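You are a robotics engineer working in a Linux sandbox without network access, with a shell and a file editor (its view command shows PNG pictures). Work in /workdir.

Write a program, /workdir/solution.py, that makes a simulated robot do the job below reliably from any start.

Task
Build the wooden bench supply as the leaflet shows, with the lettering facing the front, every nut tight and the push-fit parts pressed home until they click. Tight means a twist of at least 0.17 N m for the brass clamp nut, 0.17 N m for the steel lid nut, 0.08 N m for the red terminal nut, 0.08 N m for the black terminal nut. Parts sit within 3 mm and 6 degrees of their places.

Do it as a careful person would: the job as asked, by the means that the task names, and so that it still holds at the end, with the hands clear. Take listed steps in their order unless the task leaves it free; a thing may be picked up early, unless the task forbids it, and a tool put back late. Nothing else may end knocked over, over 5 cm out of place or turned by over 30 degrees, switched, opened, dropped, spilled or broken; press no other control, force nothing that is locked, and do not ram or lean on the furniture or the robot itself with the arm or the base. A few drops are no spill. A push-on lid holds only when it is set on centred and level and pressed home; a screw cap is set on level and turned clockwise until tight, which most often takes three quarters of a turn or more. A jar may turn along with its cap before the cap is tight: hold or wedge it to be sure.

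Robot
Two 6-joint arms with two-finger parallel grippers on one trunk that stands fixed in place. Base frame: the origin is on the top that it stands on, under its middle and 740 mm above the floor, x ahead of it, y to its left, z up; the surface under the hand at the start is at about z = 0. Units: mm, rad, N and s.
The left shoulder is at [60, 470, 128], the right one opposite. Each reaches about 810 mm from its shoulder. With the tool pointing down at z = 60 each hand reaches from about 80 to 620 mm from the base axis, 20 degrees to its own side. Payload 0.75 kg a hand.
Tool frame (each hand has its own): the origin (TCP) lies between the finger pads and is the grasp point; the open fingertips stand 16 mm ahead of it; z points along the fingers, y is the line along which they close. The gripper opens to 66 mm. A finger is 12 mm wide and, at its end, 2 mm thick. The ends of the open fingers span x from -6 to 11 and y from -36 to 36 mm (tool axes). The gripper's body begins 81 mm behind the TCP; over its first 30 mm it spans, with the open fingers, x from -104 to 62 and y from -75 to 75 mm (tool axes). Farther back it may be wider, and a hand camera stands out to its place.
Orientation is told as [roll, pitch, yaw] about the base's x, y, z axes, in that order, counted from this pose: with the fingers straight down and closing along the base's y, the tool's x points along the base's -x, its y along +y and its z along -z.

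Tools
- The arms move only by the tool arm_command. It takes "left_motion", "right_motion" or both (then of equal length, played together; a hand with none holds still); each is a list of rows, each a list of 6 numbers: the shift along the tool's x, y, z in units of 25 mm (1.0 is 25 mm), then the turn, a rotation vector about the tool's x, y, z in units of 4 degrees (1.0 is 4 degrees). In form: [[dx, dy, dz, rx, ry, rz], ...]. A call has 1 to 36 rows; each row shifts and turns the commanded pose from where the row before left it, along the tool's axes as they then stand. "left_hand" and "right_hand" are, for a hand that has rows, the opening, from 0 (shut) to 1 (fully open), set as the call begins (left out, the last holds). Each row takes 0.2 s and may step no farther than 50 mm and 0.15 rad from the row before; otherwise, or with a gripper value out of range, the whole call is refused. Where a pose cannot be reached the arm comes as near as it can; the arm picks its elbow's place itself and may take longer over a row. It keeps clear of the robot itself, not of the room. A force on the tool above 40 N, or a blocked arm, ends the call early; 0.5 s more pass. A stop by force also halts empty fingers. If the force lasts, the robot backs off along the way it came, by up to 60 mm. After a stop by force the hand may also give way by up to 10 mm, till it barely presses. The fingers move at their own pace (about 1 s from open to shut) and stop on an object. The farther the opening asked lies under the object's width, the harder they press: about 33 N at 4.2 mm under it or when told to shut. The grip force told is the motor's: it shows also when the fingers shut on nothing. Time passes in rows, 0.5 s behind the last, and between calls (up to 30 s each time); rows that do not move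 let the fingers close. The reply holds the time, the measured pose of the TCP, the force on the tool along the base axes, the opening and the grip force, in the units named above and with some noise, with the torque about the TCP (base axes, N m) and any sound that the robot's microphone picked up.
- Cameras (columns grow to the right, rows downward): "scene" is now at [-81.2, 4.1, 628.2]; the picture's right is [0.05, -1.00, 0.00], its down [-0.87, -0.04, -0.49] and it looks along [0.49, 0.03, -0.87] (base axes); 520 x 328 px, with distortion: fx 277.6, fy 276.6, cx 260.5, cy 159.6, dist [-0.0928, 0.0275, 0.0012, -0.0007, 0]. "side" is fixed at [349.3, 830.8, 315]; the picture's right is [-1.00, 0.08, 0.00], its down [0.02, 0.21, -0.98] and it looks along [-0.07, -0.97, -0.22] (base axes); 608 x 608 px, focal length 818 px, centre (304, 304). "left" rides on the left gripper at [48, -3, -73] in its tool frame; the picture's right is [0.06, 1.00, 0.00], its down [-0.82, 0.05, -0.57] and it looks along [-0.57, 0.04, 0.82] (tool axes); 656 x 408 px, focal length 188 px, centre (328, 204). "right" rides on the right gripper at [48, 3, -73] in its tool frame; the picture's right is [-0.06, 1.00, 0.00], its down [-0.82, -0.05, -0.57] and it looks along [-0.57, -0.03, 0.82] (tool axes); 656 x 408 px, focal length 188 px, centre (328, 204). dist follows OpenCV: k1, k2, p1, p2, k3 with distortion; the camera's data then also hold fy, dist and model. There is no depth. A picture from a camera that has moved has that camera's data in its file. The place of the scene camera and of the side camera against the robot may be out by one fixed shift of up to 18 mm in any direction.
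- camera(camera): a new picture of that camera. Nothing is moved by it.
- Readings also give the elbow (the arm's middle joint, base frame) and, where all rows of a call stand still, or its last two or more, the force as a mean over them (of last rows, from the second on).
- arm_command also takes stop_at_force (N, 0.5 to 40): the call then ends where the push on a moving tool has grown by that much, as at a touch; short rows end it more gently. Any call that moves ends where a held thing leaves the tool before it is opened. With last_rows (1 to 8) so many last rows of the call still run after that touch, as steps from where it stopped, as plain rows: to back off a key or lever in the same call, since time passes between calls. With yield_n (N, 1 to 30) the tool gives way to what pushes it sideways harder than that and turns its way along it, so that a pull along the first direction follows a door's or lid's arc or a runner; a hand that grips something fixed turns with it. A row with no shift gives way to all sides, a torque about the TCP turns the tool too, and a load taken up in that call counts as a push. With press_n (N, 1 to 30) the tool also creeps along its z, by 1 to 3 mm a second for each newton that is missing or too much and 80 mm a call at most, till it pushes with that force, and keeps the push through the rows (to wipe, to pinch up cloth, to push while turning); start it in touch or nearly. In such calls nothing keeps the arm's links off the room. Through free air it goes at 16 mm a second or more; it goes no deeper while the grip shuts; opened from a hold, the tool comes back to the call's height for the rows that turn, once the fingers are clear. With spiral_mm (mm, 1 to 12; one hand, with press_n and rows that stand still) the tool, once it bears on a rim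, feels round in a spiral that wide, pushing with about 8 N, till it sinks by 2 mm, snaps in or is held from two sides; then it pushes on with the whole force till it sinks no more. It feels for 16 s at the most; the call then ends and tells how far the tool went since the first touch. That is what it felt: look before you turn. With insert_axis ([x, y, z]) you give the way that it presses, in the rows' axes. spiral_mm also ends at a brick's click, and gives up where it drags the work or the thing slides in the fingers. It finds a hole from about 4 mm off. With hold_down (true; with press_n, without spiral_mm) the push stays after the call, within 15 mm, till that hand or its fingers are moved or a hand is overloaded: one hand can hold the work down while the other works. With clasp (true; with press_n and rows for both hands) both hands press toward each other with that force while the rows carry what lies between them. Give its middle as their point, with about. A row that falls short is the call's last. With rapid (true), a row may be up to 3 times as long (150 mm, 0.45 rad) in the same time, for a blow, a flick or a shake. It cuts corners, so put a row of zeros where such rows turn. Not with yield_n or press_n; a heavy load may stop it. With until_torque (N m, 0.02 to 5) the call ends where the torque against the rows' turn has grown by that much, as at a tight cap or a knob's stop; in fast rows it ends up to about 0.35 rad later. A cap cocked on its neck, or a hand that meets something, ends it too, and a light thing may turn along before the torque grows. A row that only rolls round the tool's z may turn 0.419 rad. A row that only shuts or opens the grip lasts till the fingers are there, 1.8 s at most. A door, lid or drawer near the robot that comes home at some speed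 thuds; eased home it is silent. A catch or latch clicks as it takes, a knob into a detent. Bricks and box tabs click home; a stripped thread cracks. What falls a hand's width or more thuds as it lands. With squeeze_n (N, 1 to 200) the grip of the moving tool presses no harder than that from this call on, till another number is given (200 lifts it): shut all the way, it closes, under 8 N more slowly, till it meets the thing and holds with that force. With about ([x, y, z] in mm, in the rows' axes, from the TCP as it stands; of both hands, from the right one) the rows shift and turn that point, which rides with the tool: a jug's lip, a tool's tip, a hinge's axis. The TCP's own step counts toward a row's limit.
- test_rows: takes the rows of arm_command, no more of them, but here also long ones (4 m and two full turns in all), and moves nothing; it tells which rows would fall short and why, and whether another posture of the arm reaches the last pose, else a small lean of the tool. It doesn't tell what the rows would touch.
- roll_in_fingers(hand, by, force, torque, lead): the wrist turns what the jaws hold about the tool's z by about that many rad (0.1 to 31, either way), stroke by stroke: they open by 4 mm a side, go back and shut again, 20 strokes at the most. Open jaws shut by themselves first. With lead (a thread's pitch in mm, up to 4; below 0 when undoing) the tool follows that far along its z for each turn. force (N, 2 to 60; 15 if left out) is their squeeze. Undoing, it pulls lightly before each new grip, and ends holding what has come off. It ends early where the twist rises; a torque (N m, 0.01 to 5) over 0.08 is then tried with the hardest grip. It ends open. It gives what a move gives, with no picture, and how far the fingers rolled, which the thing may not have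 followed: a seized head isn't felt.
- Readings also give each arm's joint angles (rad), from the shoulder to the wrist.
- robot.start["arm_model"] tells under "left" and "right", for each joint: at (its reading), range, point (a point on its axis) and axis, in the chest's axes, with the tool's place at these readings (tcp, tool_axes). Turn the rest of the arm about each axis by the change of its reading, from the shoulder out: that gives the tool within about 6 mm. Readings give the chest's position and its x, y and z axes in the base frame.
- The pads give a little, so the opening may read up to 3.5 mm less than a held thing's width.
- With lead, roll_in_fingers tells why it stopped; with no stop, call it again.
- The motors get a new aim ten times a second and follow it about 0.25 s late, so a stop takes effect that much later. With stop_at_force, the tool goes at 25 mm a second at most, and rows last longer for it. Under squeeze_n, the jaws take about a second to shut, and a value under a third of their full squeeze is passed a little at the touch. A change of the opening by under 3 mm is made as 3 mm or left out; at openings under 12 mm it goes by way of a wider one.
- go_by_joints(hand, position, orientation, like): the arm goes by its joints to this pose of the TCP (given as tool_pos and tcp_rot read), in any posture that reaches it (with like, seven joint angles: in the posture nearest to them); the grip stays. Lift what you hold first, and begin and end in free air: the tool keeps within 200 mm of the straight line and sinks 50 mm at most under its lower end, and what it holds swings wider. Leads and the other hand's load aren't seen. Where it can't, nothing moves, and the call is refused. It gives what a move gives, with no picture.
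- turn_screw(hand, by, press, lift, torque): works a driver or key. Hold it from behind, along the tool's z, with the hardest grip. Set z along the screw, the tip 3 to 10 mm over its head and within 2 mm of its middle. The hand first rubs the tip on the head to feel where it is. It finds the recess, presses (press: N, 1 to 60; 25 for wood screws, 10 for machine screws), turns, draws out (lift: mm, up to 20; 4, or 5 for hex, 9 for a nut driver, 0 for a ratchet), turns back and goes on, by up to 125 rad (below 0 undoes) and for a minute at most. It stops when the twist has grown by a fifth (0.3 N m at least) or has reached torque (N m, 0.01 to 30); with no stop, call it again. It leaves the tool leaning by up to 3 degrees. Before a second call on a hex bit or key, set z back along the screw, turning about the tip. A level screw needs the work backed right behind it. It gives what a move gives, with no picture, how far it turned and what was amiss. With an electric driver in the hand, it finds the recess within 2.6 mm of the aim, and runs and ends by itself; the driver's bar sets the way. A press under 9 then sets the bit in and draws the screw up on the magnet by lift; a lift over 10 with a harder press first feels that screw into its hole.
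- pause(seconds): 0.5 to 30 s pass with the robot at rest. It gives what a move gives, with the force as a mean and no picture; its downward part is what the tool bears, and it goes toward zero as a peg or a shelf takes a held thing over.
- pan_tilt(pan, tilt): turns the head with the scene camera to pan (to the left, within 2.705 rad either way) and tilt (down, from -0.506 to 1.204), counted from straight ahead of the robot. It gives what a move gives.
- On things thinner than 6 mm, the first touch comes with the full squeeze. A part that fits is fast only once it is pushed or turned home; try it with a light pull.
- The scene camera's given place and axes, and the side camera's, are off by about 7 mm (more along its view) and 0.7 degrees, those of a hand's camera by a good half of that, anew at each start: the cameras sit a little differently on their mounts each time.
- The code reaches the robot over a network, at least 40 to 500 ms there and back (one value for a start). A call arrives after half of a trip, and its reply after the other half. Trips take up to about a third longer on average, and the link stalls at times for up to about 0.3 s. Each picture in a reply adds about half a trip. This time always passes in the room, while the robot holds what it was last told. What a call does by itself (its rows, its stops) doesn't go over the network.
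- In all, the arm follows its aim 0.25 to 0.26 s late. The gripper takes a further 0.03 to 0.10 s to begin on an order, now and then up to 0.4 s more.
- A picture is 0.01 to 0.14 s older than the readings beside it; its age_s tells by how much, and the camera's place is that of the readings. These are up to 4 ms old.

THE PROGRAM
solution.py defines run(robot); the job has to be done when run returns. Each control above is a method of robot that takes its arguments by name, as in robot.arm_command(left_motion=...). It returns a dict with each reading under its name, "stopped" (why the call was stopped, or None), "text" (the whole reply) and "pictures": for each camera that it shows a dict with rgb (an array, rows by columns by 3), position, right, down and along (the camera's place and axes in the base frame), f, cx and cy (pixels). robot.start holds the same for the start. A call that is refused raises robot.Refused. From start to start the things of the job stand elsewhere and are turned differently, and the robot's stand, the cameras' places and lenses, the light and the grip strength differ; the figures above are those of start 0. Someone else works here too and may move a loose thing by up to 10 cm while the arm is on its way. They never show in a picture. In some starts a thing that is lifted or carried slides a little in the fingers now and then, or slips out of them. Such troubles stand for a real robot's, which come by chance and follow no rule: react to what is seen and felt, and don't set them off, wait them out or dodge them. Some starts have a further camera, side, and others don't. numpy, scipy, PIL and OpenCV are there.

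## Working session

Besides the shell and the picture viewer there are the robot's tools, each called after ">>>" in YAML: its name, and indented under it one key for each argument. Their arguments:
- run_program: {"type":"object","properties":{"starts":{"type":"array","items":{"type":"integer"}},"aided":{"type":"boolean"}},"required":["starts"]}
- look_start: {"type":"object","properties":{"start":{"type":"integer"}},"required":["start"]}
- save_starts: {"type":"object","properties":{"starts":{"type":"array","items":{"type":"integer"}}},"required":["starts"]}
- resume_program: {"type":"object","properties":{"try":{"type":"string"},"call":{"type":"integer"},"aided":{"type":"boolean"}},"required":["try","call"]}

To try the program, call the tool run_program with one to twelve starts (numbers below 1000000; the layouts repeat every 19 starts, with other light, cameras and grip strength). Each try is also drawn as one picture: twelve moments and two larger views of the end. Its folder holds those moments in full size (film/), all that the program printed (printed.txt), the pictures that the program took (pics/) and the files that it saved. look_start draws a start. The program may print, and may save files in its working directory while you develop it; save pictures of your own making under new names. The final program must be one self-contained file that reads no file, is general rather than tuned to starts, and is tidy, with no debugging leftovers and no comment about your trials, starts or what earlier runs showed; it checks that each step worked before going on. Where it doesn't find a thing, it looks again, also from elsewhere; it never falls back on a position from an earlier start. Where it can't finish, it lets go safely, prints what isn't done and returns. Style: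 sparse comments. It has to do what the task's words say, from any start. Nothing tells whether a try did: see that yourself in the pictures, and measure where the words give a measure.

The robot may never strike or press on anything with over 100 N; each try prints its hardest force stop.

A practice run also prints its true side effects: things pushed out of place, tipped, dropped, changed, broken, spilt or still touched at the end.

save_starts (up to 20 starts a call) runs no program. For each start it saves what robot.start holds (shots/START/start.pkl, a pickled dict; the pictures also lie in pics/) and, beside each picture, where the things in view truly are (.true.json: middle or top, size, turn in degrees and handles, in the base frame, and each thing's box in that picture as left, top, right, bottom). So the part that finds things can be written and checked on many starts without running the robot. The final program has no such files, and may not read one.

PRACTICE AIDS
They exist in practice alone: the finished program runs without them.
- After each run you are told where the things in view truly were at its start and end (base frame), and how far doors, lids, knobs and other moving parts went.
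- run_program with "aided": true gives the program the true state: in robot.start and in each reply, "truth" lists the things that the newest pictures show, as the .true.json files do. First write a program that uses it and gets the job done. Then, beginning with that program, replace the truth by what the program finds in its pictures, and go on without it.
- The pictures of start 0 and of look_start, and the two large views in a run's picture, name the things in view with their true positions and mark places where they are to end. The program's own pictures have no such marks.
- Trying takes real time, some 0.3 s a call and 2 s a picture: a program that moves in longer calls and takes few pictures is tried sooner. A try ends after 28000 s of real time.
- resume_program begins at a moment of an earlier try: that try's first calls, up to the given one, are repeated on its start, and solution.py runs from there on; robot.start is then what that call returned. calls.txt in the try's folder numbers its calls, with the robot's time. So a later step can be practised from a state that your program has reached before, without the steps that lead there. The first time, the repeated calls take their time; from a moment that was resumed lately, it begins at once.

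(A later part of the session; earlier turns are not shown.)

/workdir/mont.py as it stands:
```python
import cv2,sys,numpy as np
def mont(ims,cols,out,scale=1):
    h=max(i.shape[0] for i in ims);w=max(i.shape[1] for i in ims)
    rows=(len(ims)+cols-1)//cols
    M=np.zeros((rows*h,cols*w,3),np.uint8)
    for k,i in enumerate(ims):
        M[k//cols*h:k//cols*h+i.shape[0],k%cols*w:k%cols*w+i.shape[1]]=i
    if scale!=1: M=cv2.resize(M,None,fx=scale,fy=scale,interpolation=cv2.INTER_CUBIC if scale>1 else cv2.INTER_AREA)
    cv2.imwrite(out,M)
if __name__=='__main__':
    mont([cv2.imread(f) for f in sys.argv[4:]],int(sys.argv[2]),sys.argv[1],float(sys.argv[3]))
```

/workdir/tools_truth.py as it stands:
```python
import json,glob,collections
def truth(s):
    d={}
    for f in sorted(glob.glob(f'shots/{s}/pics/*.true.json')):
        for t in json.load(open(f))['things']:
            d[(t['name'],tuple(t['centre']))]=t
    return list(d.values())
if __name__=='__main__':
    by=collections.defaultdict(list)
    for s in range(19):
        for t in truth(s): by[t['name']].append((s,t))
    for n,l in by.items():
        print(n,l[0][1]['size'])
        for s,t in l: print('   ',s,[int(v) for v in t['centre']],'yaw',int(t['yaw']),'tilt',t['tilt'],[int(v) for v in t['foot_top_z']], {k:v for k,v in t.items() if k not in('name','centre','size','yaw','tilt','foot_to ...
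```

```bash
cd /workdir && ls && wc -l src/*.py
```

```text
__pycache__
an1.py
an2.py
an3.py
ba0.py
build.py
dev.py
fing0.py
fing1.py
fitcase.py
fitcase2.py
geo.py
mont.py
pics
runs
shots
solution.py
src
start0
tools_truth.py
up.py
v
xlib.py
   72 src/a_base.py
   40 src/b_kin.py
   94 src/c_shape.py
  179 src/d_view.py
  385 total
```

```bash
cd /workdir && cat src/a_base.py src/b_kin.py src/c_shape.py
```

```text
"""Builds the wooden bench supply with two arms, guided by the hand cameras."""
import cv2
import numpy as np
from scipy.spatial.transform import Rotation

DEG = np.pi / 180
X, Y, Z = np.eye(3)
DOWN = np.diag([-1.0, 1.0, -1.0])
norm = np.linalg.norm


def unit(v):
    return np.asarray(v, float) / max(norm(v), 1e-9)


def rot(v):
    return cv2.Rodrigues(np.asarray(v, float))[0]


def rotvec(R):
    return Rotation.from_matrix(R[:3, :3]).as_rotvec()


def frame(p=(0, 0, 0), R=None):
    T = np.eye(4)
    T[:3, 3] = p
    if R is not None:
        T[:3, :3] = R[:3, :3]
    return T


def spin(axis, degrees):
    return frame(R=rot(np.asarray(axis, float) * degrees * DEG))


def shift(x=0.0, y=0.0, z=0.0):
    return frame((x, y, z))


def inv(T):
    return frame(-T[:3, :3].T @ T[:3, 3], T[:3, :3].T)


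def apply(T, points):
    return np.asarray(points, float) @ T[:3, :3].T + T[:3, 3]


def nudge(T, d):
    """Shifts and turns a pose about its own origin, in the outer frame's axes."""
    return frame(T[:3, 3] + d[:3], rot(d[3:]) @ T[:3, :3])


def gap6(A, B):
    """The nudge that takes pose A to pose B."""
    return np.r_[B[:3, 3] - A[:3, 3], rotvec(B[:3, :3] @ A[:3, :3].T)]


def wrap(a, period=360.0):
    return (a + period / 2) % period - period / 2


def heading(v):
    return np.arctan2(v[1], v[0]) / DEG


def tilt_of(v, axis=Z):
    return np.arccos(np.clip(unit(v) @ unit(axis), -1, 1)) / DEG


def lean(a, b):
    """The least rotation that takes direction a to direction b."""
    return rot(unit(np.cross(a, b)) * tilt_of(a, b) * DEG)
# ---------------------------------------------------------------- arm geometry

SIDE = {'left': -1, 'right': 1}
UPPER, CRANK, FORE, HAND = 305.94, 0.1974, 300.0, 199.8
JOINT_LOW = np.array([-3.05, -1.81, 0.035, -3.05, -1.83, -3.05])
JOINT_HIGH = np.array([3.05, 1.22, 3.10, 3.05, 2.199, 3.05])


def shoulder(hand):
    return np.array([60.0, -470.0 * SIDE[hand], 128.0])


def links(hand, q):
    """The frames behind each of the six joints; the last one is the tool's."""
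    s = SIDE[hand]
    waist = frame(shoulder(hand), rot(Z * s * q[0]))
    upper = waist @ frame(R=rot(Y * q[1]))
    elbow = upper @ frame(UPPER * np.array([np.sin(CRANK), 0, np.cos(CRANK)]), rot(Y * q[2]))
    fore = elbow @ frame(Z * FORE, rot(Z * s * q[3]))
    wrist = fore @ frame(R=rot(Y * q[4]))
    return waist, upper, elbow, fore, wrist, wrist @ frame(Z * HAND, rot(Z * s * q[5]))


def forward(hand, q):
    return links(hand, q)[-1]


def joints(hand, T):
    """Joint angles of the elbow-up posture for a tool pose, or None beyond the arm's length."""
    s = SIDE[hand]
    w = T[:3, 3] - HAND * T[:3, 2] - shoulder(hand)
    d = norm(w)
    if not 60 < d < UPPER + FORE - 0.5:
        return None
    turn = np.arctan2(w[1], w[0])
    upper = np.arctan2(np.hypot(w[0], w[1]), w[2]) - np.arccos((UPPER ** 2 + d ** 2 - FORE ** 2) / (2 * UPPER * d))
    fore = upper + np.arccos((d ** 2 - UPPER ** 2 - FORE ** 2) / (2 * UPPER * FORE))
    W = (rot(Z * turn) @ rot(Y * fore)).T @ T[:3, :3]
    return np.array([s * turn, upper - CRANK, fore - upper + CRANK, s * np.arctan2(W[1, 2], W[0, 2]),
                     np.arccos(np.clip(W[2, 2], -1, 1)), s * np.arctan2(W[2, 1], -W[2, 0])])
# ---------------------------------------------------------------- solid shapes

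FILM = 0.004


class Solid:
    """A convex prism between two matching outlines; a decal is one of no thickness."""

    def __init__(self, low, high, colour, smooth=False, decal=False, weight=1.0):
        self.low, self.high = np.array(low, float), np.array(high, float)
        self.colour, self.smooth, self.decal, self.weight = colour, smooth, decal, weight

    def moved(self, T):
        return Solid(apply(T, self.low), apply(T, self.high), self.colour, self.smooth, self.decal, self.weight)


def prism(outline, z0, z1, colour, top=None, **kind):
    top = outline if top is None else top
    return Solid(np.c_[outline, np.full(len(outline), z0)], np.c_[top, np.full(len(top), z1)], colour, **kind)


def rectangle(x0, x1, y0, y1):
    return [(x0, y0), (x1, y0), (x1, y1), (x0, y1)]


def circle(x, y, r, n=20):
    a = np.arange(n) * 2 * np.pi / n
    return np.c_[np.cos(a), np.sin(a)] * r * (1 + 3.3 / n ** 2) + (x, y)


def box(x0, x1, y0, y1, z0, z1, colour, **kind):
    return prism(rectangle(x0, x1, y0, y1), z0, z1, colour, **kind)


def rod(x, y, r, z0, z1, colour, top=None, n=20, **kind):
    return prism(circle(x, y, r, n), z0, z1, colour, circle(x, y, top or r, n), smooth=True, **kind)


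def decal(outline, z, colour, layer=1, **kind):
    return prism(outline, z - FILM, z + layer * FILM, colour, decal=True, **kind)


class Shape:
    """A union of solids that rays can be cast at. A matt one shows no edges within one colour."""

    def __init__(self, solids, matt=False):
        self.solids, self.matt = solids, matt
        planes, edges, self.first = [], [], []
        for s in solids:
            n, k = len(s.low), len(planes)
            middle = (s.low.mean(0) + s.high.mean(0)) / 2
            up = np.cross(s.high - s.high.mean(0), np.roll(s.high, -1, 0) - s.high.mean(0)).sum(0)
            sides = np.cross(np.roll(s.high, -1, 0) - s.low, s.high - np.roll(s.low, -1, 0))
            down = np.cross(s.low - s.low.mean(0), np.roll(s.low, -1, 0) - s.low.mean(0)).sum(0)
            for normal, point in zip([*sides, down, up], [*s.low, s.low[0], s.high[0]]):
                normal = unit(normal) * np.sign(normal @ (point - middle))
                planes.append([*normal, normal @ point, *s.colour, s.weight])
            self.first.append(k)
            for i in range(n):
                j = (i + 1) % n
                edges.append([*s.high[i], *s.high[j], k + (n + 1 if s.decal else i), k + n + 1, 0, s.weight])
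                if not s.decal:
                    edges.append([*s.low[i], *s.low[j], k + i, k + n, 0, s.weight])
                    edges.append([*s.low[j], *s.high[j], k + i, k + j, s.smooth, s.weight])
        planes, edges = np.array(planes), np.array(edges)
        edges = edges[edges[:, 9] > 0]
        self.normal, self.offset, self.colour = planes[:, :3], planes[:, 3], planes[:, 4:7]
        self.weight = planes[:, 7]
        self.ends = edges[:, :6].reshape(-1, 2, 3)
        self.faces, self.smooth, self.edge_weight = edges[:, 6:8].astype(int), edges[:, 8] > 0, edges[:, 9]
        self.last = self.first[1:] + [len(planes)]
        corners = [np.r_[s.low, s.high] for s in solids]
        self.corners = np.vstack(corners)
        self.middles = np.array([(c.min(0) + c.max(0)) / 2 for c in corners])
        self.radii = np.array([norm(c - m, axis=1).max() for c, m in zip(corners, self.middles)])
        self.middle = (self.corners.min(0) + self.corners.max(0)) / 2
        self.radius = norm(self.corners - self.middle, axis=1).max()

    def cast(self, origin, rays):
        """For each ray, how many ray lengths away the first face lies, and which face it is."""
        depth, face = np.full(len(rays), np.inf), np.full(len(rays), -1)
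        to = self.middles - origin
        along = to @ (rays / norm(rays, axis=1)[:, None]).T
        near = ((to ** 2).sum(1) - self.radii ** 2)[:, None] < along ** 2
        room = self.offset - self.normal @ origin
        for k in np.flatnonzero(near.any(1)):
            i, a, b = np.flatnonzero(near[k]), self.first[k], self.last[k]
            slope = self.normal[a:b] @ rays[i].T + 1e-12
            t = room[a:b, None] / slope
            entry = np.where(slope < 0, t, -np.inf)
            enter = entry.max(0)
            hit = (enter < np.where(slope > 0, t, np.inf).min(0)) & (enter > 0) & (enter < depth[i])
            depth[i[hit]], face[i[hit]] = enter[hit], a + entry[:, hit].argmax(0)
        return depth, face
```

```bash
cd /workdir && cat src/d_view.py dev.py xlib.py
```

```text
# ---------------------------------------------------------------- pictures and pose fitting

class View:
    """A picture with its pinhole camera; pose takes camera axes to the world."""

    def __init__(self, picture, gains=1.0):
        rgb = np.ascontiguousarray(picture['rgb'])
        self.f, self.centre = float(picture['f']), np.array([picture['cx'], picture['cy']], float) - 0.5
        if np.any(picture.get('dist', 0)):
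            K = np.array([[self.f, 0, self.centre[0]], [0, picture.get('fy', self.f), self.centre[1]], [0, 0, 1]])
            square = K.copy()
            square[1, 1] = self.f
            rgb = cv2.undistort(rgb, K, np.array(picture['dist'], float), None, square)
        self.rgb = rgb.astype(np.float32) * np.float32(gains)
        u, _, vt = np.linalg.svd(np.c_[picture['right'], picture['down'], picture['along']])
        self.pose = frame(picture['position'], u @ vt)
        self.size = np.array(rgb.shape[1::-1])
        self.blind = np.zeros(rgb.shape[:2], np.uint8)

    def pixels(self, points):
        """Pixels of points given in camera axes."""
        return points[..., :2] / np.maximum(points[..., 2:], 1e-3) * self.f + self.centre

    def project(self, points):
        return self.pixels(apply(inv(self.pose), points))

    def rays(self, uv):
        uv = np.asarray(uv, float)
        return np.concatenate([(uv - self.centre) / self.f, np.ones_like(uv[..., :1])], -1)

    def on_level(self, uv, z=0.0):
        d = self.rays(uv) @ self.pose[:3, :3].T
        return self.pose[:3, 3] + d * (z - self.pose[2, 3]) / np.minimum(d[..., 2:], -1e-3)

    def sample(self, uv, image=None):
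        uv = np.asarray(uv, np.float32)
        grid = uv.reshape(len(uv), -1, 2)
        image = self.rgb if image is None else image
        out = cv2.remap(image, grid, None, cv2.INTER_LINEAR, borderMode=cv2.BORDER_REPLICATE)
        return out.reshape(uv.shape[:-1] + image.shape[2:])

    def sees(self, uv):
        inside = np.all((uv > 1) & (uv < self.size - 2), -1)
        ij = np.clip(np.rint(uv), 0, self.size - 1).astype(int)
        return inside & (self.blind[ij[..., 1], ij[..., 0]] == 0)


def likeness(seen, colour):
    """0..1: whether a seen colour could be this material under some shading and gloss."""
    bright = np.sqrt((colour ** 2).sum(-1, keepdims=True)) + 1e-3
    shade = np.clip((seen * colour).sum(-1, keepdims=True) / bright ** 2, 0.45, 1.45)
    off = seen - shade * colour
    grey = off.mean(-1, keepdims=True)
    off = ((off - grey) ** 2).sum(-1) + 0.6 * grey[..., 0] ** 2
    return 1 / (1 + (off / (9 + 0.065 * np.sqrt((seen ** 2).sum(-1))) ** 2) ** 2)


def cast_all(view, things, uv):
    """Depth, colour, normal and index of the nearest of some (shape, pose) at each pixel."""
    n = len(uv)
    depth, colour, normal, which = np.full(n, np.inf), np.zeros((n, 3)), np.zeros((n, 3)), np.full(n, -1)
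    rays = view.rays(uv)
    for k, (shape, T) in enumerate(things):
        C = inv(T) @ view.pose
        d, face = shape.cast(C[:3, 3], rays @ C[:3, :3].T)
        hit = d < depth
        depth[hit], which[hit] = d[hit], k
        colour[hit], normal[hit] = shape.colour[face[hit]], shape.normal[face[hit]] @ T[:3, :3].T
    return depth, colour, normal, which


class Outline:
    """Points along those edges of a shape that a view should show, with the colours beside them."""

    def __init__(self, view, shape, T, others=(), spacing=2.5):
        self.view = view
        C = inv(view.pose) @ T
        facing = (shape.normal @ inv(C)[:3, 3] > shape.offset)[shape.faces]
        ends = apply(C, shape.ends)
        edge = np.flatnonzero(np.where(shape.smooth, facing.sum(1) == 1, facing.any(1)) & (ends[..., 2].max(1) > 15))
        length = norm(ends[edge, 1] - ends[edge, 0], axis=1) * view.f / np.maximum(ends[edge, :, 2].mean(1), 50)
        reach = np.cumsum(length)
        at = np.arange(spacing / 2, reach[-1] if len(reach) else 0, spacing)
        k = np.searchsorted(reach, at)
        self.edge, self.part = edge[k], (1 - (reach[k] - at) / length[k])[:, None]
        self.points = self.on(shape)
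        q = apply(C, self.points)
        uv = view.pixels(q)
        tangent = view.pixels(q + 1e-3 * (ends[self.edge, 1] - ends[self.edge, 0])) - uv
        self.across = tangent[:, ::-1] * (1, -1) / (norm(tangent, axis=1)[:, None] + 1e-12)
        keep = view.sees(uv) & (q[:, 2] > 15)
        self.select(keep)
        uv, z = uv[keep], q[keep, 2]
        sides = cast_all(view, [(shape, T), *others], np.r_[uv - 0.06 * self.across, uv + 0.06 * self.across])
        depth, colour, normal, which = (v.reshape(2, len(uv), *v.shape[1:]) for v in sides)
        flush = (normal[0] * normal[1]).sum(1) > 0.8
        same = np.abs(colour[0] - colour[1]).sum(1) < 1
        joined = depth.max(0) < z + 1.0
        self.colours, self.known = colour.transpose(1, 0, 2), np.isfinite(depth).T
        self.weight = shape.edge_weight[self.edge] * np.where(same & self.known.all(1), 0.6, 1.0)
        hidden = same & self.known.all(1) if shape.matt else flush & same & joined
        self.select((depth.min(0) > z - 0.8) & (which == 0).any(0) & ~hidden)

    def on(self, shape):
        return shape.ends[self.edge, 0] * (1 - self.part) + shape.ends[self.edge, 1] * self.part

    def select(self, keep):
        for name, value in list(vars(self).items()):
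            if isinstance(value, np.ndarray):
                setattr(self, name, value[keep])

    def scan(self, T, span):
        """How much each place across each edge, within span pixels, looks like that edge."""
        view = self.view
        self.uv = view.project(apply(T, self.points))
        s = np.arange(-2 * span - 4, 2 * span + 5) / 2
        line = self.uv[:, None] + s[:, None] * self.across[:, None]
        along = (self.across[:, ::-1] * (1, -1))[:, None]
        seen = (view.sample(line - along) + view.sample(line) + view.sample(line + along)) / 3
        step = norm(seen[:, 4:-2] - seen[:, 2:-4], axis=2)
        before, after = seen[:, :-6], seen[:, 6:]
        fits = 1.0
        for k, (own, other) in enumerate(((before, after), (after, before))):
            colour, known = self.colours[:, k, None], self.known[:, k, None]
            fits = fits * np.where(known, 0.15 + 0.85 * likeness(own, colour), 1.0)
            crossed = known & (np.abs(self.colours[:, 0] - self.colours[:, 1]).sum(1) > 1)[:, None]
            fits = fits * np.where(crossed, 1 - 0.4 * np.clip(likeness(other, colour) - likeness(own, colour), 0, 1), 1)
        a, b, c = step[:, :-2], step[:, 1:-1], step[:, 2:]
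        peak = (b >= a) & (b > c) & view.sees(line[:, 4:-4])
        self.offsets = s[4:-4] + 0.25 * (a - c) / np.minimum(a - 2 * b + c, -1e-6) * peak
        b = b / (seen[:, 4:-4].mean(2) + 25)
        self.match = peak * fits[:, 1:-1] * b ** 2 / (b ** 2 + 0.09 ** 2) * (0.6 + 0.4 * b / ((b * peak).max(1)[:, None] + 1e-6))

    def pull(self, T, sigma):
        """Each point's distance to its likeliest edge, a weight, and the distance's change with the pose."""
        view = self.view
        world = apply(T, self.points)
        q = apply(inv(view.pose), world)
        moved = ((view.pixels(q) - self.uv) * self.across).sum(1)
        off = self.offsets - moved[:, None]
        vote = self.match * np.exp(-0.5 * (off / sigma) ** 2)
        total = vote.sum(1)
        slope = np.c_[self.across, -(self.across * q[:, :2]).sum(1) / q[:, 2]] * (view.f / q[:, 2:])
        slope = slope @ view.pose[:3, :3].T
        self.support = vote.max(1)
        return (vote * off).sum(1) / (total + 1e-9), self.weight * total / (total + 0.15), \
            np.c_[slope, np.cross(world - T[:3, 3], slope)]


def belief(mm, degrees, axes=np.eye(3)):
    """A pose's precision matrix, from its spreads along and about some axes."""
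    A = np.kron(np.eye(2), axes[:3, :3])
    return A @ np.diag(1 / np.r_[np.broadcast_to(mm, 3), np.broadcast_to(degrees, 3) * DEG] ** 2.0) @ A.T


class Fit:
    """The pose at which a shape's edges best match one or more views."""

    def __init__(self, shape, views, guess, prior, others=(), spans=(6, 3, 2), anchor=None, spacing=2.5):
        anchor = guess if anchor is None else anchor
        T, self.precision, self.score, self.count = guess, prior, 0.0, 0
        for span in spans:
            outlines = [Outline(v, shape, T, others, spacing) for v in views]
            self.outlines = outlines = [o for o in outlines if len(o.points) > 3]
            if not outlines:
                break
            for o in outlines:
                o.scan(T, span)
            for sigma in np.geomspace(0.5 * span, max(0.2 * span, 0.5), 6):
                off, weight, J = (np.concatenate(v) for v in zip(*(o.pull(T, sigma) for o in outlines)))
                weight = weight / (1.0 + 0.3 * sigma ** 2)
                self.precision = J.T @ (J * weight[:, None]) + prior
                T = nudge(T, np.linalg.solve(self.precision, J.T @ (off * weight) + prior @ gap6(T, anchor)))
        for o in self.outlines:
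            o.pull(T, 0.7)
            self.count += o.weight.sum()
            self.score += o.support @ o.weight
        self.score /= max(self.count, 10)
        self.pose = T
import glob,pickle,json,time
for _f in sorted(glob.glob('/workdir/src/*.py')): exec(compile(open(_f).read(),_f,'exec'))
from mont import mont
np.set_printoptions(precision=2,suppress=True,linewidth=170)
def overlay(view,items,scale=3,roi=None,pad=14,flip=True,size=None,label=None):
    "items: list of (shape,T) or (shape,T,others)"
    os_=[Outline(view,it[0],it[1],it[2] if len(it)>2 else (),1.0) for it in items]
    uvs=[view.project(apply(it[1],o.points)) for o,it in zip(os_,items)]
    if roi is None:
        u=uvs[0] if len(uvs) and len(uvs[0]) else np.array([[0,0],view.size])
        lo=np.maximum(u.min(0)-pad,0).astype(int);hi=np.minimum(u.max(0)+pad,view.size).astype(int)
    else: lo,hi=np.array(roi[:2]),np.array(roi[2:])
    if size: scale=size/max(hi-lo)
    im=np.clip(view.rgb[lo[1]:hi[1],lo[0]:hi[0],::-1],0,255).astype(np.uint8)
    im=cv2.resize(im,None,fx=scale,fy=scale,interpolation=cv2.INTER_CUBIC)
    for k,uv in enumerate(uvs):
        for p in np.rint((uv-lo+.5)*scale-.5).astype(int):
            if 0<=p[0]<im.shape[1] and 0<=p[1]<im.shape[0]: cv2.circle(im,tuple(p),0 if scale<5 else 1,[(0,255,255),(255,0,255),(255,255,0),(0,255,0)][k%4],-1)
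    im=np.ascontiguousarray(im[::-1,::-1]) if flip else im
    if label: cv2.putText(im,str(label),(3,14),0,.5,(0,0,0),3);cv2.putText(im,str(label),(3,14),0,.5,(255,255,255),1)
    return im
def rough_blind(v):
    dark=(cv2.GaussianBlur(v.rgb,(0,0),1).max(2)<75).astype(np.uint8)
    dark=cv2.morphologyEx(dark,cv2.MORPH_OPEN,np.ones((3,3)))
    m=np.zeros_like(dark)
    for poly in ([(0,205),(90,195),(180,195),(268,168),(274,190),(215,380),(200,408),(0,408)],[(656,205),(566,195),(476,195),(388,168),(382,190),(441,380),(456,408),(656,408)]):
        cv2.fillPoly(m,[np.array(poly)],1)
    v.blind=cv2.dilate(m,np.ones((9,9)))
def fit_params(make,params,free,obs,prior_sd=1.0,rounds=3,span=2,pose_prior=None):
    """obs: list of [views,T,others]; refines poses and params jointly"""
    p0=dict(params)
    for it in range(rounds):
        shape=make(params);alts=[make({**params,k:params[k]+0.05}) for k in free]
        H=np.eye(len(free))/prior_sd**2;g=np.array([(p0[k]-params[k])/prior_sd**2 for k in free])
        sc=[]
        for ob in obs:
            pr=belief(20,8) if pose_prior is None else pose_prior(ob[1])
            F=Fit(shape,ob[0],ob[1],pr,ob[2],spans=(span+1,span),spacing=1.5);ob[1]=T=F.pose;sc.append(F.score)
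            A=[];W=[];R=[]
            for o in F.outlines:
                off,w,J=o.pull(T,0.5*span)
                Jp=np.array([(((o.on(a)-o.points)@T[:3,:3].T)*J[:,:3]).sum(1)/0.05 for a in alts]).T
                A.append(np.c_[J,Jp]);W.append(w);R.append(off)
            if not A: continue
            A=np.vstack(A);W=np.concatenate(W);R=np.concatenate(R)
            M=A.T@(A*W[:,None]);b=A.T@(W*R);M[:6,:6]+=pr
            K=M[6:,:6]@np.linalg.inv(M[:6,:6]);H+=M[6:,6:]-K@M[:6,6:];g+=b[6:]-K@b[:6]
        d=np.linalg.solve(H,g)
        for k,x in zip(free,d): params[k]=params[k]+x
    sd=np.sqrt(np.diag(np.linalg.inv(H)))
    print('score',np.array(sc));print(', '.join(f'{k}={params[k]:.2f}({s:.2f})' for k,s in zip(free,sd)))
    return params
import sys; sys.path.insert(0,'/workdir')
import glob,pickle,json,time
for _f in sorted(glob.glob('/workdir/src/[a-d]*.py')): exec(compile(open(_f).read(),_f,'exec'))
np.set_printoptions(precision=2,suppress=True,linewidth=160)
def pose(r,h): return frame(r[h+'_tool_pos'],Rotation.from_euler('xyz',r[h+'_tcp_rot']).as_matrix()@DOWN)
def tool(p,yaw=0,pitch=0,roll=0): return frame(p,rot(Z*yaw*DEG)@rot(Y*pitch*DEG)@rot(X*roll*DEG)@DOWN)
def row(A,B):
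    D=inv(A)@B;return list(D[:3,3]/25)+list(rotvec(D)/(4*DEG))
def ok(h,T):
    q=joints(h,T)
    return q is not None and np.all(q>JOINT_LOW+.08) and np.all(q<JOINT_HIGH-.08) and q[2]>.5 and q[4]>.3 and abs(q[3])<1.5
class XX:
    def __init__(s,robot):
        s.robot=robot;s.r=robot.start;s.cmd={h:pose(s.r,h) for h in('left','right')};s.shots=[];s.log=[]
    def path(s,h,T):
        A=s.cmd[h];qa,qb=joints(h,A),joints(h,T)
        n=int(max(1,np.ceil(norm(T[:3,3]-A[:3,3])/35),np.ceil(np.abs(qb-qa).max()/.1),np.ceil(abs((qb-qa)[5]-(qb-qa)[0])/.1)))
        if n==1:return [T]
        out=[]
        for t in np.arange(1,n+1)/n:
            B=forward(h,qa+(qb-qa)*t);B[:3,3]=A[:3,3]+(T[:3,3]-A[:3,3])*t;out.append(B)
        return out
    def go(s,h,T,**k):
        if not ok(h,T): print('unreachable',h,T[:3,3]); return None
        P=[s.cmd[h]]+s.path(h,T);R=[row(a,b) for a,b in zip(P,P[1:])]
        for i in range(0,len(R),36): r=s.r=s.robot.arm_command(**{h+'_motion':R[i:i+36]},**k)
        s.cmd[h]=T
        s.log.append((h,T,pose(r,h),r[h+'_joint angles'],r[h+'_ft_force'],r[h+'_wrist_torque'],r['time_s']))
        if r['stopped'] or norm(pose(r,h)[:3,3]-T[:3,3])>20:
            print(h,T[:3,3],r['text']); s.cmd[h]=pose(r,h)
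        return r
    def shot(s,h,tag=''):
        c=s.robot.camera(camera=h)
        s.shots.append(dict(tag=tag,h=h,pic=c['pictures'][h],r={k:v for k,v in s.r.items() if k not in('pictures','truth')},cmd=s.cmd[h]))
    def save(s): pickle.dump((s.shots,s.log,s.robot.start.get('truth')),open('shots.pkl','wb'))
```

```bash
cd /workdir && cat fitcase2.py fing1.py an2.py mont.py up.py build.py; ls runs runs/006_start0 start0/pics pics
```

```text
from dev import *
from xlib import pose
WOOD=(150,92,60);BLACK=(50,50,52);NYLON=(195,185,175);STEEL=(170,168,180);BRASS=(150,90,35)
def make(p):
    p=type('P',(),p);s=[box(-75,75,-85,85,0,p.fl,WOOD)]
    for k in(-1,1):
        s+=[box(k*p.wo,k*75,-85,85,p.fl,p.h,WOOD),box(k*p.wi,k*p.wo,-p.s0,p.s0,p.fl,p.h,WOOD)]
        s+=[box(k*p.wi,k*p.wo,j*p.s1,j*85,p.fl,p.h,WOOD) for j in(-1,1)]
        s+=[rod(k*p.px,p.py,p.pr,p.fl,p.ph,BRASS,n=12),rod(k*p.px,p.py,p.sr,p.ph,p.sh,STEEL,n=12),rod(k*p.px,p.py,p.sr,p.sh,p.st,STEEL,top=p.str,n=12)]
        s+=[rod(k*p.ox,y,p.orr,p.fl,p.oh,NYLON,n=12) for y in(p.oy0,p.oy1)]
    s+=[rod(0,p.by,p.padr,p.fl,p.padh,BLACK,n=32),rod(0,p.by,p.slr,p.padh,p.slh,NYLON),rod(0,p.by,p.slr,p.slh,p.slt,NYLON,top=p.sltr),rod(0,p.by,p.br,p.slt,p.bh,STEEL,n=12),rod(0,p.by,p.br,p.bh,p.bt,STEEL,top=p.btr,n=12)]
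    return Shape(s)
P=dict(fl=8,wo=70.6,wi=66.2,h=68,s0=77.4,s1=80.4,px=54.4,py=62.1,pr=3.6,ph=66.5,sr=2.9,sh=89,st=92,str=1.5,ox=46.1,oy0=-24.1,oy1=-48.1,orr=3.8,oh=16.5,by=42,padr=27,padh=9,slr=7.4,slh=27,slt=33,sltr=4,br=2.9,bh=52,bt=55,btr=1.5)
if __name__=='__main__':
  out=pickle.load(open('v/an1.pkl','rb'));obs=[]
  for st in(0,16):
    S,L,tr=pickle.load(open(f'runs/007_start{st}/shots.pkl','rb'))
    for s,r in zip(S,out[st]):
        if s['tag']=='big' and r['score']>.47:
            v=View(s['pic']);rough_blind(v);obs.append([[v],r['fit']@shift(z=-2),()])
    del S
  fit_params(make,P,[k for k in P if k!='h'],obs,2,rounds=5)
  sh=make(P);ims=[]
  obs.sort(key=lambda o:norm(o[0][0].pose[:3,3]-apply(o[1],(0,42,30))))
  for c,n in[((0,42,35),5),((-46,-48,16),5),((54,62,85),5),((70,80,66),5)]:
    obs.sort(key=lambda o:norm(o[0][0].pose[:3,3]-apply(o[1],c))+1e3*(~o[0][0].sees(o[0][0].project(apply(o[1],c))+[[-15,-15],[15,15]]).all()))
    for o in obs[:n]:
        u=o[0][0].project(apply(o[1],c)).astype(int);u=np.clip(u,25,o[0][0].size-25);ims.append(overlay(o[0][0],[(sh,o[1])],roi=(*(u-25),*(u+25)),scale=6))
  mont(ims,5,'v/a.png')
from dev import *
from xlib import pose
FING=(48,48,48)
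def finger(p):
    p=type('P',(),p)
    xf=lambda z:p.xtf+(z-p.zt)*p.sf
    yi=lambda z:p.y0+(p.zt-z)*p.sl
    mid=rectangle(xf(-28),p.xk,yi(-28),p.yk)
    return [prism(mid,-28,p.zt,FING,rectangle(p.xtf,p.xtn,p.y0,p.y0+p.tt)),
        prism(rectangle(xf(-53),p.xk,yi(-53),27),-53,-28,FING,mid),
        rod(15,-50.5,13,-27.5,-6,FING,weight=0).moved(spin(X,90)),
        box(-21,20,6,27,-78,-53,FING,weight=0)]
def make(p,g):
    f=[s.moved(shift(y=g/2)) for s in finger(p)]
    return Shape(f+[s.moved(np.diag([1,-1,1,1.])) for s in f],matt=True)
P=dict(zt=17,xtf=-2,xtn=7.5,sf=.28,y0=.3,sl=.06,tt=1.5,xk=18,yk=24)
S,L,tr=pickle.load(open('runs/008_start0/shots.pkl','rb'))
sets=[]
for h in('left','right'):
    vs=[]
    for s in S:
        if s['tag']=='gap' and s['h']==h:
            v=View(s['pic']);v.pose=inv(pose(s['r'],h))@v.pose;vs.append((v,s['r'][h+'_finger_gap']))
    sets.append(vs)
for st in (2,3,5,6,16):
    r=pickle.load(open(f'shots/{st}/start.pkl','rb'))
    for h in('left','right'):
        v=View(r['pictures'][h]);v.pose=inv(pose(r,h))@v.pose;sets.append([(v,r[h+'_finger_gap'])])
free=list(P);step=dict.fromkeys(free,.05);step.update(sf=.001,sl=.001)
Ts=[];rng=np.random.default_rng(0)
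for vs in sets:
    sh=make(P,vs[0][1]);best=max((Fit(sh,[vs[0][0]],shift(*rng.normal(size=3)*2.5*(k>0)),belief(4,.6),spans=(16,8,4,2),anchor=np.eye(4)) for k in range(4)),key=lambda F:F.score);Ts.append(best.pose)
for it in range(14):
    sd=np.array([.02 if k in('sf','sl') else 1 for k in free]);H=np.diag(1/sd**2);g=np.zeros(len(free));sc=[]
    cache={}
    for i,vs in enumerate(sets):
        A=[];W=[];R=[];T=Ts[i]
        for v,gp in vs:
            gp=round(gp)
            if gp not in cache:cache[gp]=(make(P,gp),[make({**P,k:P[k]+step[k]},gp) for k in free])
            sh,alts=cache[gp];o=Outline(v,sh,T,(),1.5);o.scan(T,3);off,w,J=o.pull(T,1.5 if it<5 else .7);sc.append(o.support.mean())
            A.append(np.c_[J,np.array([(((o.on(a)-o.points)@T[:3,:3].T)*J[:,:3]).sum(1)/step[k] for a,k in zip(alts,free)]).T]);W.append(w);R.append(off)
        A=np.vstack(A);W=np.concatenate(W);R=np.concatenate(R);pr=belief(3,.4)
        M=A.T@(A*W[:,None]);b=A.T@(W*R);M[:6,:6]+=pr;b[:6]+=pr@gap6(T,np.eye(4))
        Ts[i]=nudge(T,np.linalg.solve(M[:6,:6],b[:6]))
        K=M[6:,:6]@np.linalg.inv(M[:6,:6]);H+=M[6:,6:]-K@M[:6,6:];g+=b[6:]-K@b[:6]
    for k,x in zip(free,np.linalg.solve(H,g)):P[k]+=x
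print({k:round(v,4) for k,v in P.items()},np.mean(sc),np.min(sc))
E=np.array([gap6(np.eye(4),T)*[1,1,1,57.3,57.3,57.3] for T in Ts]);print(E.mean(0),E.std(0));print(E[:12])
mont([overlay(sets[1][k][0],[(make(P,sets[1][k][1]),Ts[1])],scale=3,roi=(170,130,490,330),flip=False) for k in(0,4)],2,'v/a.png')
from dev import *
from scipy.optimize import least_squares
out=pickle.load(open('v/an1.pkl','rb'))
def jac(h,q):
    T=forward(h,q);return np.array([gap6(T,forward(h,q+1e-5*e))/1e-5 for e in np.eye(6)]).T
def grav(h,q):
    def U(q):
        L=links(h,q);return 0.8*(L[1][2,3]+L[2][2,3])/2+0.9*(L[2][2,3]+L[3][2,3])/2+0.4*L[4][2,3]+0.6*(L[4][2,3]+L[5][2,3])/2
    return np.array([(U(q+1e-5*e)-U(q))/1e-5 for e in np.eye(6)])*9.81e-3
for st in out:
  for h in('left','right'):
    A=[r for r in out[st] if r['h']==h]
    R=[r for r in A if r['tag']=='big' and r['score']>.42]
    for r in A:
        r['qq']=joints(h,r['tool']);r['g']=grav(h,r['qq']);r['lag']=joints(h,r['cmd'])-r['qq'];r['M']=inv(r['tool'])@r['cam']
    def err(x,r,mode):
        q=r['qq']+x[:6]/1000
        if mode>=1:q=q-r['g']*x[15:21]/1000
        if mode>=2:q=q-np.tanh(r['lag']/.002)*x[21:27]/1000
        T=nudge(np.eye(4),np.r_[x[12:14],0,0,0,x[14]/1000])@forward(h,q)@nudge(r['M'],np.r_[x[6:9],x[9:12]/1000])
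        return gap6(T,r['true'])*[1,1,1,200,200,200]
    for mode in(0,1,2):
        s=least_squares(lambda x:np.r_[np.concatenate([err(x,r,mode) for r in R]),x*np.r_[[.03]*6,[.1]*3,[.05]*3,1,1,.1,[.05]*12]],np.zeros(27),loss='soft_l1',f_scale=1)
        E=np.array([err(s.x,r,mode) for r in R])
        print(st,h,mode,'res',E.std(0)/[1,1,1,3.5,3.5,3.5],'dq',s.x[:6].round(0),'mount',s.x[6:12].round(1),'g',s.x[15:21].round(1),'bl',s.x[21:].round(1))
    if st==0 and h=='left':
      for j in range(6):
        B=[r for r in A if r['tag']==f'j{j}']
        print('j',j,'cmd ',np.array([joints(h,r['cmd'])[j]-B[0]['qq'][j] for r in B]).round(4)*1000)
        print('    read',np.array([r['qq'][j]-B[0]['qq'][j] for r in B]).round(4)*1000)
        J=jac(h,B[0]['qq']);W=np.array([1,1,1,200,200,200])
        print('    true',np.array([(gap6(B[0]['true']@inv(r['M']),r['true']@inv(r['M']))*W-J@np.where(np.arange(6)==j,0,r['qq']-B[0]['qq'])*W)@(J[:,j]*W)/((J[:,j]*W)**2).sum() for r in B]).round(4)*1000)
import cv2,sys,numpy as np
def mont(ims,cols,out,scale=1):
    h=max(i.shape[0] for i in ims);w=max(i.shape[1] for i in ims)
    rows=(len(ims)+cols-1)//cols
    M=np.zeros((rows*h,cols*w,3),np.uint8)
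    for k,i in enumerate(ims):
        M[k//cols*h:k//cols*h+i.shape[0],k%cols*w:k%cols*w+i.shape[1]]=i
    if scale!=1: M=cv2.resize(M,None,fx=scale,fy=scale,interpolation=cv2.INTER_CUBIC if scale>1 else cv2.INTER_AREA)
    cv2.imwrite(out,M)
if __name__=='__main__':
    mont([cv2.imread(f) for f in sys.argv[4:]],int(sys.argv[2]),sys.argv[1],float(sys.argv[3]))
import cv2,sys
# up.py out scale rot in [x0 y0 x1 y1]
im=cv2.imread(sys.argv[4])
if len(sys.argv)>5:
    x0,y0,x1,y1=map(int,sys.argv[5:9]); im=im[y0:y1,x0:x1]
if sys.argv[3]=='1': im=im[::-1,::-1]
s=float(sys.argv[2])
cv2.imwrite(sys.argv[1],cv2.resize(im,None,fx=s,fy=s,interpolation=cv2.INTER_CUBIC))
import glob,sys
def source(upto='z'):
    return '\n\n'.join(open(f).read() for f in sorted(glob.glob('/workdir/src/*.py')) if f.split('/')[-1][0]<=upto)
if __name__=='__main__':
    open('/workdir/solution.py','w').write(source()+(('\n\n'+open(sys.argv[1]).read()) if len(sys.argv)>1 else ''))
pics:

runs:
002_start1
003_start0
004_start0
005_start0
006_start0
007_start0
007_start16
008_start0
009_start0

runs/006_start0:
calls.txt
film
film.png
pics
printed.txt
shots.pkl
solution.py

start0/pics:
000_left.json
000_left.png
000_right.json
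000_right.png
000_scene.json
000_scene.png
000_side.json
000_side.png
```

View /workdir/start0/pics/000_scene.png

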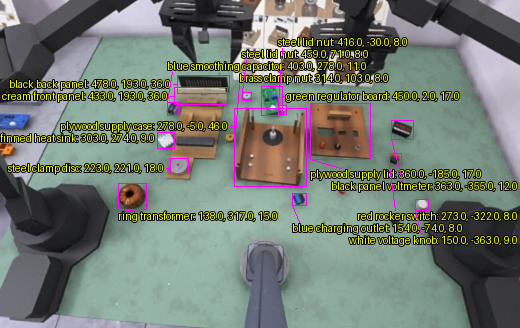

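```bash
cd /workdir && python3 tools_truth.py | head -70
```

```text
plywood supply case [150.0, 170.0, 92.0]
    0 [278, -5, 46] yaw -94 tilt 0 [0, 92] 
    1 [221, 48, 46] yaw -84 tilt 0 [0, 92] 
    2 [335, -59, 46] yaw -89 tilt 0 [0, 92] 
    3 [335, 50, 46] yaw -85 tilt 0 [0, 92] 
    4 [331, -64, 46] yaw -92 tilt 0 [0, 92] 
    5 [266, -36, 46] yaw -88 tilt 0 [0, 92] 
    6 [355, -65, 46] yaw -95 tilt 0 [0, 92] 
    7 [301, -66, 46] yaw -89 tilt 0 [0, 92] 
    8 [190, -75, 46] yaw 90 tilt 0 [0, 92] 
    9 [207, -68, 46] yaw -84 tilt 0 [0, 92] 
    10 [295, -56, 46] yaw -97 tilt 0 [0, 92] 
    11 [194, -85, 46] yaw -70 tilt 0 [0, 92] 
    12 [355, 52, 46] yaw -95 tilt 0 [0, 92] 
    13 [249, -5, 46] yaw -95 tilt 0 [0, 92] 
    14 [319, -47, 46] yaw -89 tilt 0 [0, 92] 
    15 [312, 49, 46] yaw -96 tilt 0 [0, 92] 
    16 [296, -12, 46] yaw -88 tilt 0 [0, 92] 
    17 [326, 30, 46] yaw -81 tilt 0 [0, 92] 
    18 [355, 16, 46] yaw -79 tilt 0 [0, 92] 
ring transformer [57.0, 56.0, 30.0]
    0 [138, 317, 15] yaw -79 tilt 0 [0, 30] 
    1 [334, 398, 15] yaw -108 tilt 0 [0, 30] 
    2 [138, -23, 15] yaw -125 tilt 0 [0, 30] 
    3 [188, 87, 15] yaw -100 tilt 0 [0, 30] 
    4 [151, -17, 15] yaw -96 tilt 0 [0, 30] 
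    5 [121, 315, 15] yaw -114 tilt 0 [0, 30] 
    6 [182, 78, 15] yaw -131 tilt 0 [0, 30] 
    7 [153, 69, 15] yaw -88 tilt 0 [0, 30] 
    8 [109, 58, 15] yaw -107 tilt 0 [0, 30] 
    9 [103, 79, 15] yaw -63 tilt 0 [0, 30] 
    10 [230, 90, 15] yaw -85 tilt 0 [0, 30] 
    11 [214, 277, 15] yaw -62 tilt 0 [0, 30] 
    12 [215, 128, 15] yaw -78 tilt 0 [0, 30] 
    13 [48, 103, 15] yaw -171 tilt 0 [0, 30] 
    14 [92, 65, 15] yaw 101 tilt 0 [0, 30] 
    15 [168, 66, 15] yaw -78 tilt 0 [0, 30] 
    16 [148, 286, 15] yaw -91 tilt 0 [0, 30] 
    17 [218, 173, 15] yaw -109 tilt 0 [0, 30] 
    18 [195, 177, 15] yaw -118 tilt 0 [0, 30] 
steel clamp disc [44.0, 42.0, 4.0]
    0 [223, 221, 18] yaw -90 tilt 0 [16, 20] 
    1 [189, 278, 18] yaw -88 tilt 0 [16, 20] 
    2 [273, 171, 18] yaw -90 tilt 0 [16, 20] 
    3 [277, 308, 18] yaw -92 tilt 0 [16, 20] 
    4 [273, 171, 18] yaw -90 tilt 0 [16, 20] 
    5 [235, 213, 18] yaw -91 tilt 0 [16, 20] 
    6 [268, 190, 18] yaw -91 tilt 0 [16, 20] 
    7 [245, 185, 18] yaw -87 tilt 0 [16, 20] 
    8 [203, 164, 18] yaw -89 tilt 0 [16, 20] 
    9 [179, 214, 18] yaw -89 tilt 0 [16, 20] 
    10 [273, 171, 18] yaw -90 tilt 0 [16, 20] 
    11 [173, 171, 18] yaw -90 tilt 0 [16, 20] 
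    12 [272, 311, 18] yaw -90 tilt 0 [16, 20] 
    13 [223, 221, 18] yaw -90 tilt 2 [15, 21] 
    14 [278, 173, 18] yaw -88 tilt 0 [16, 20] 
    15 [289, 277, 18] yaw -87 tilt 0 [16, 20] 
    16 [223, 221, 18] yaw -90 tilt 0 [16, 20] 
    17 [273, 271, 18] yaw -90 tilt 0 [16, 20] 
    18 [273, 271, 18] yaw -90 tilt 0 [16, 20] 
green regulator board [104.0, 42.0, 16.0]
    0 [450, 2, 17] yaw 12 tilt 12 [0, 34] 
    1 [173, 269, 26] yaw 94 tilt 1 [17, 34] 
    2 [379, 262, 8] yaw 98 tilt 0 [0, 16] 
    3 [177, 235, 8] yaw -12 tilt 0 [0, 16] 
    4 [486, -106, 18] yaw 67 tilt 11 [0, 37] 
    5 [125, 198, 8] yaw -2 tilt 0 [0, 16] 
    6 [424, 268, 11] yaw -97 tilt 3 [0, 22] 
    7 [130, 174, 8] yaw -130 tilt 0 [0, 16] 
    8 [325, 120, 24] yaw 155 tilt 0 [16, 32] 
```

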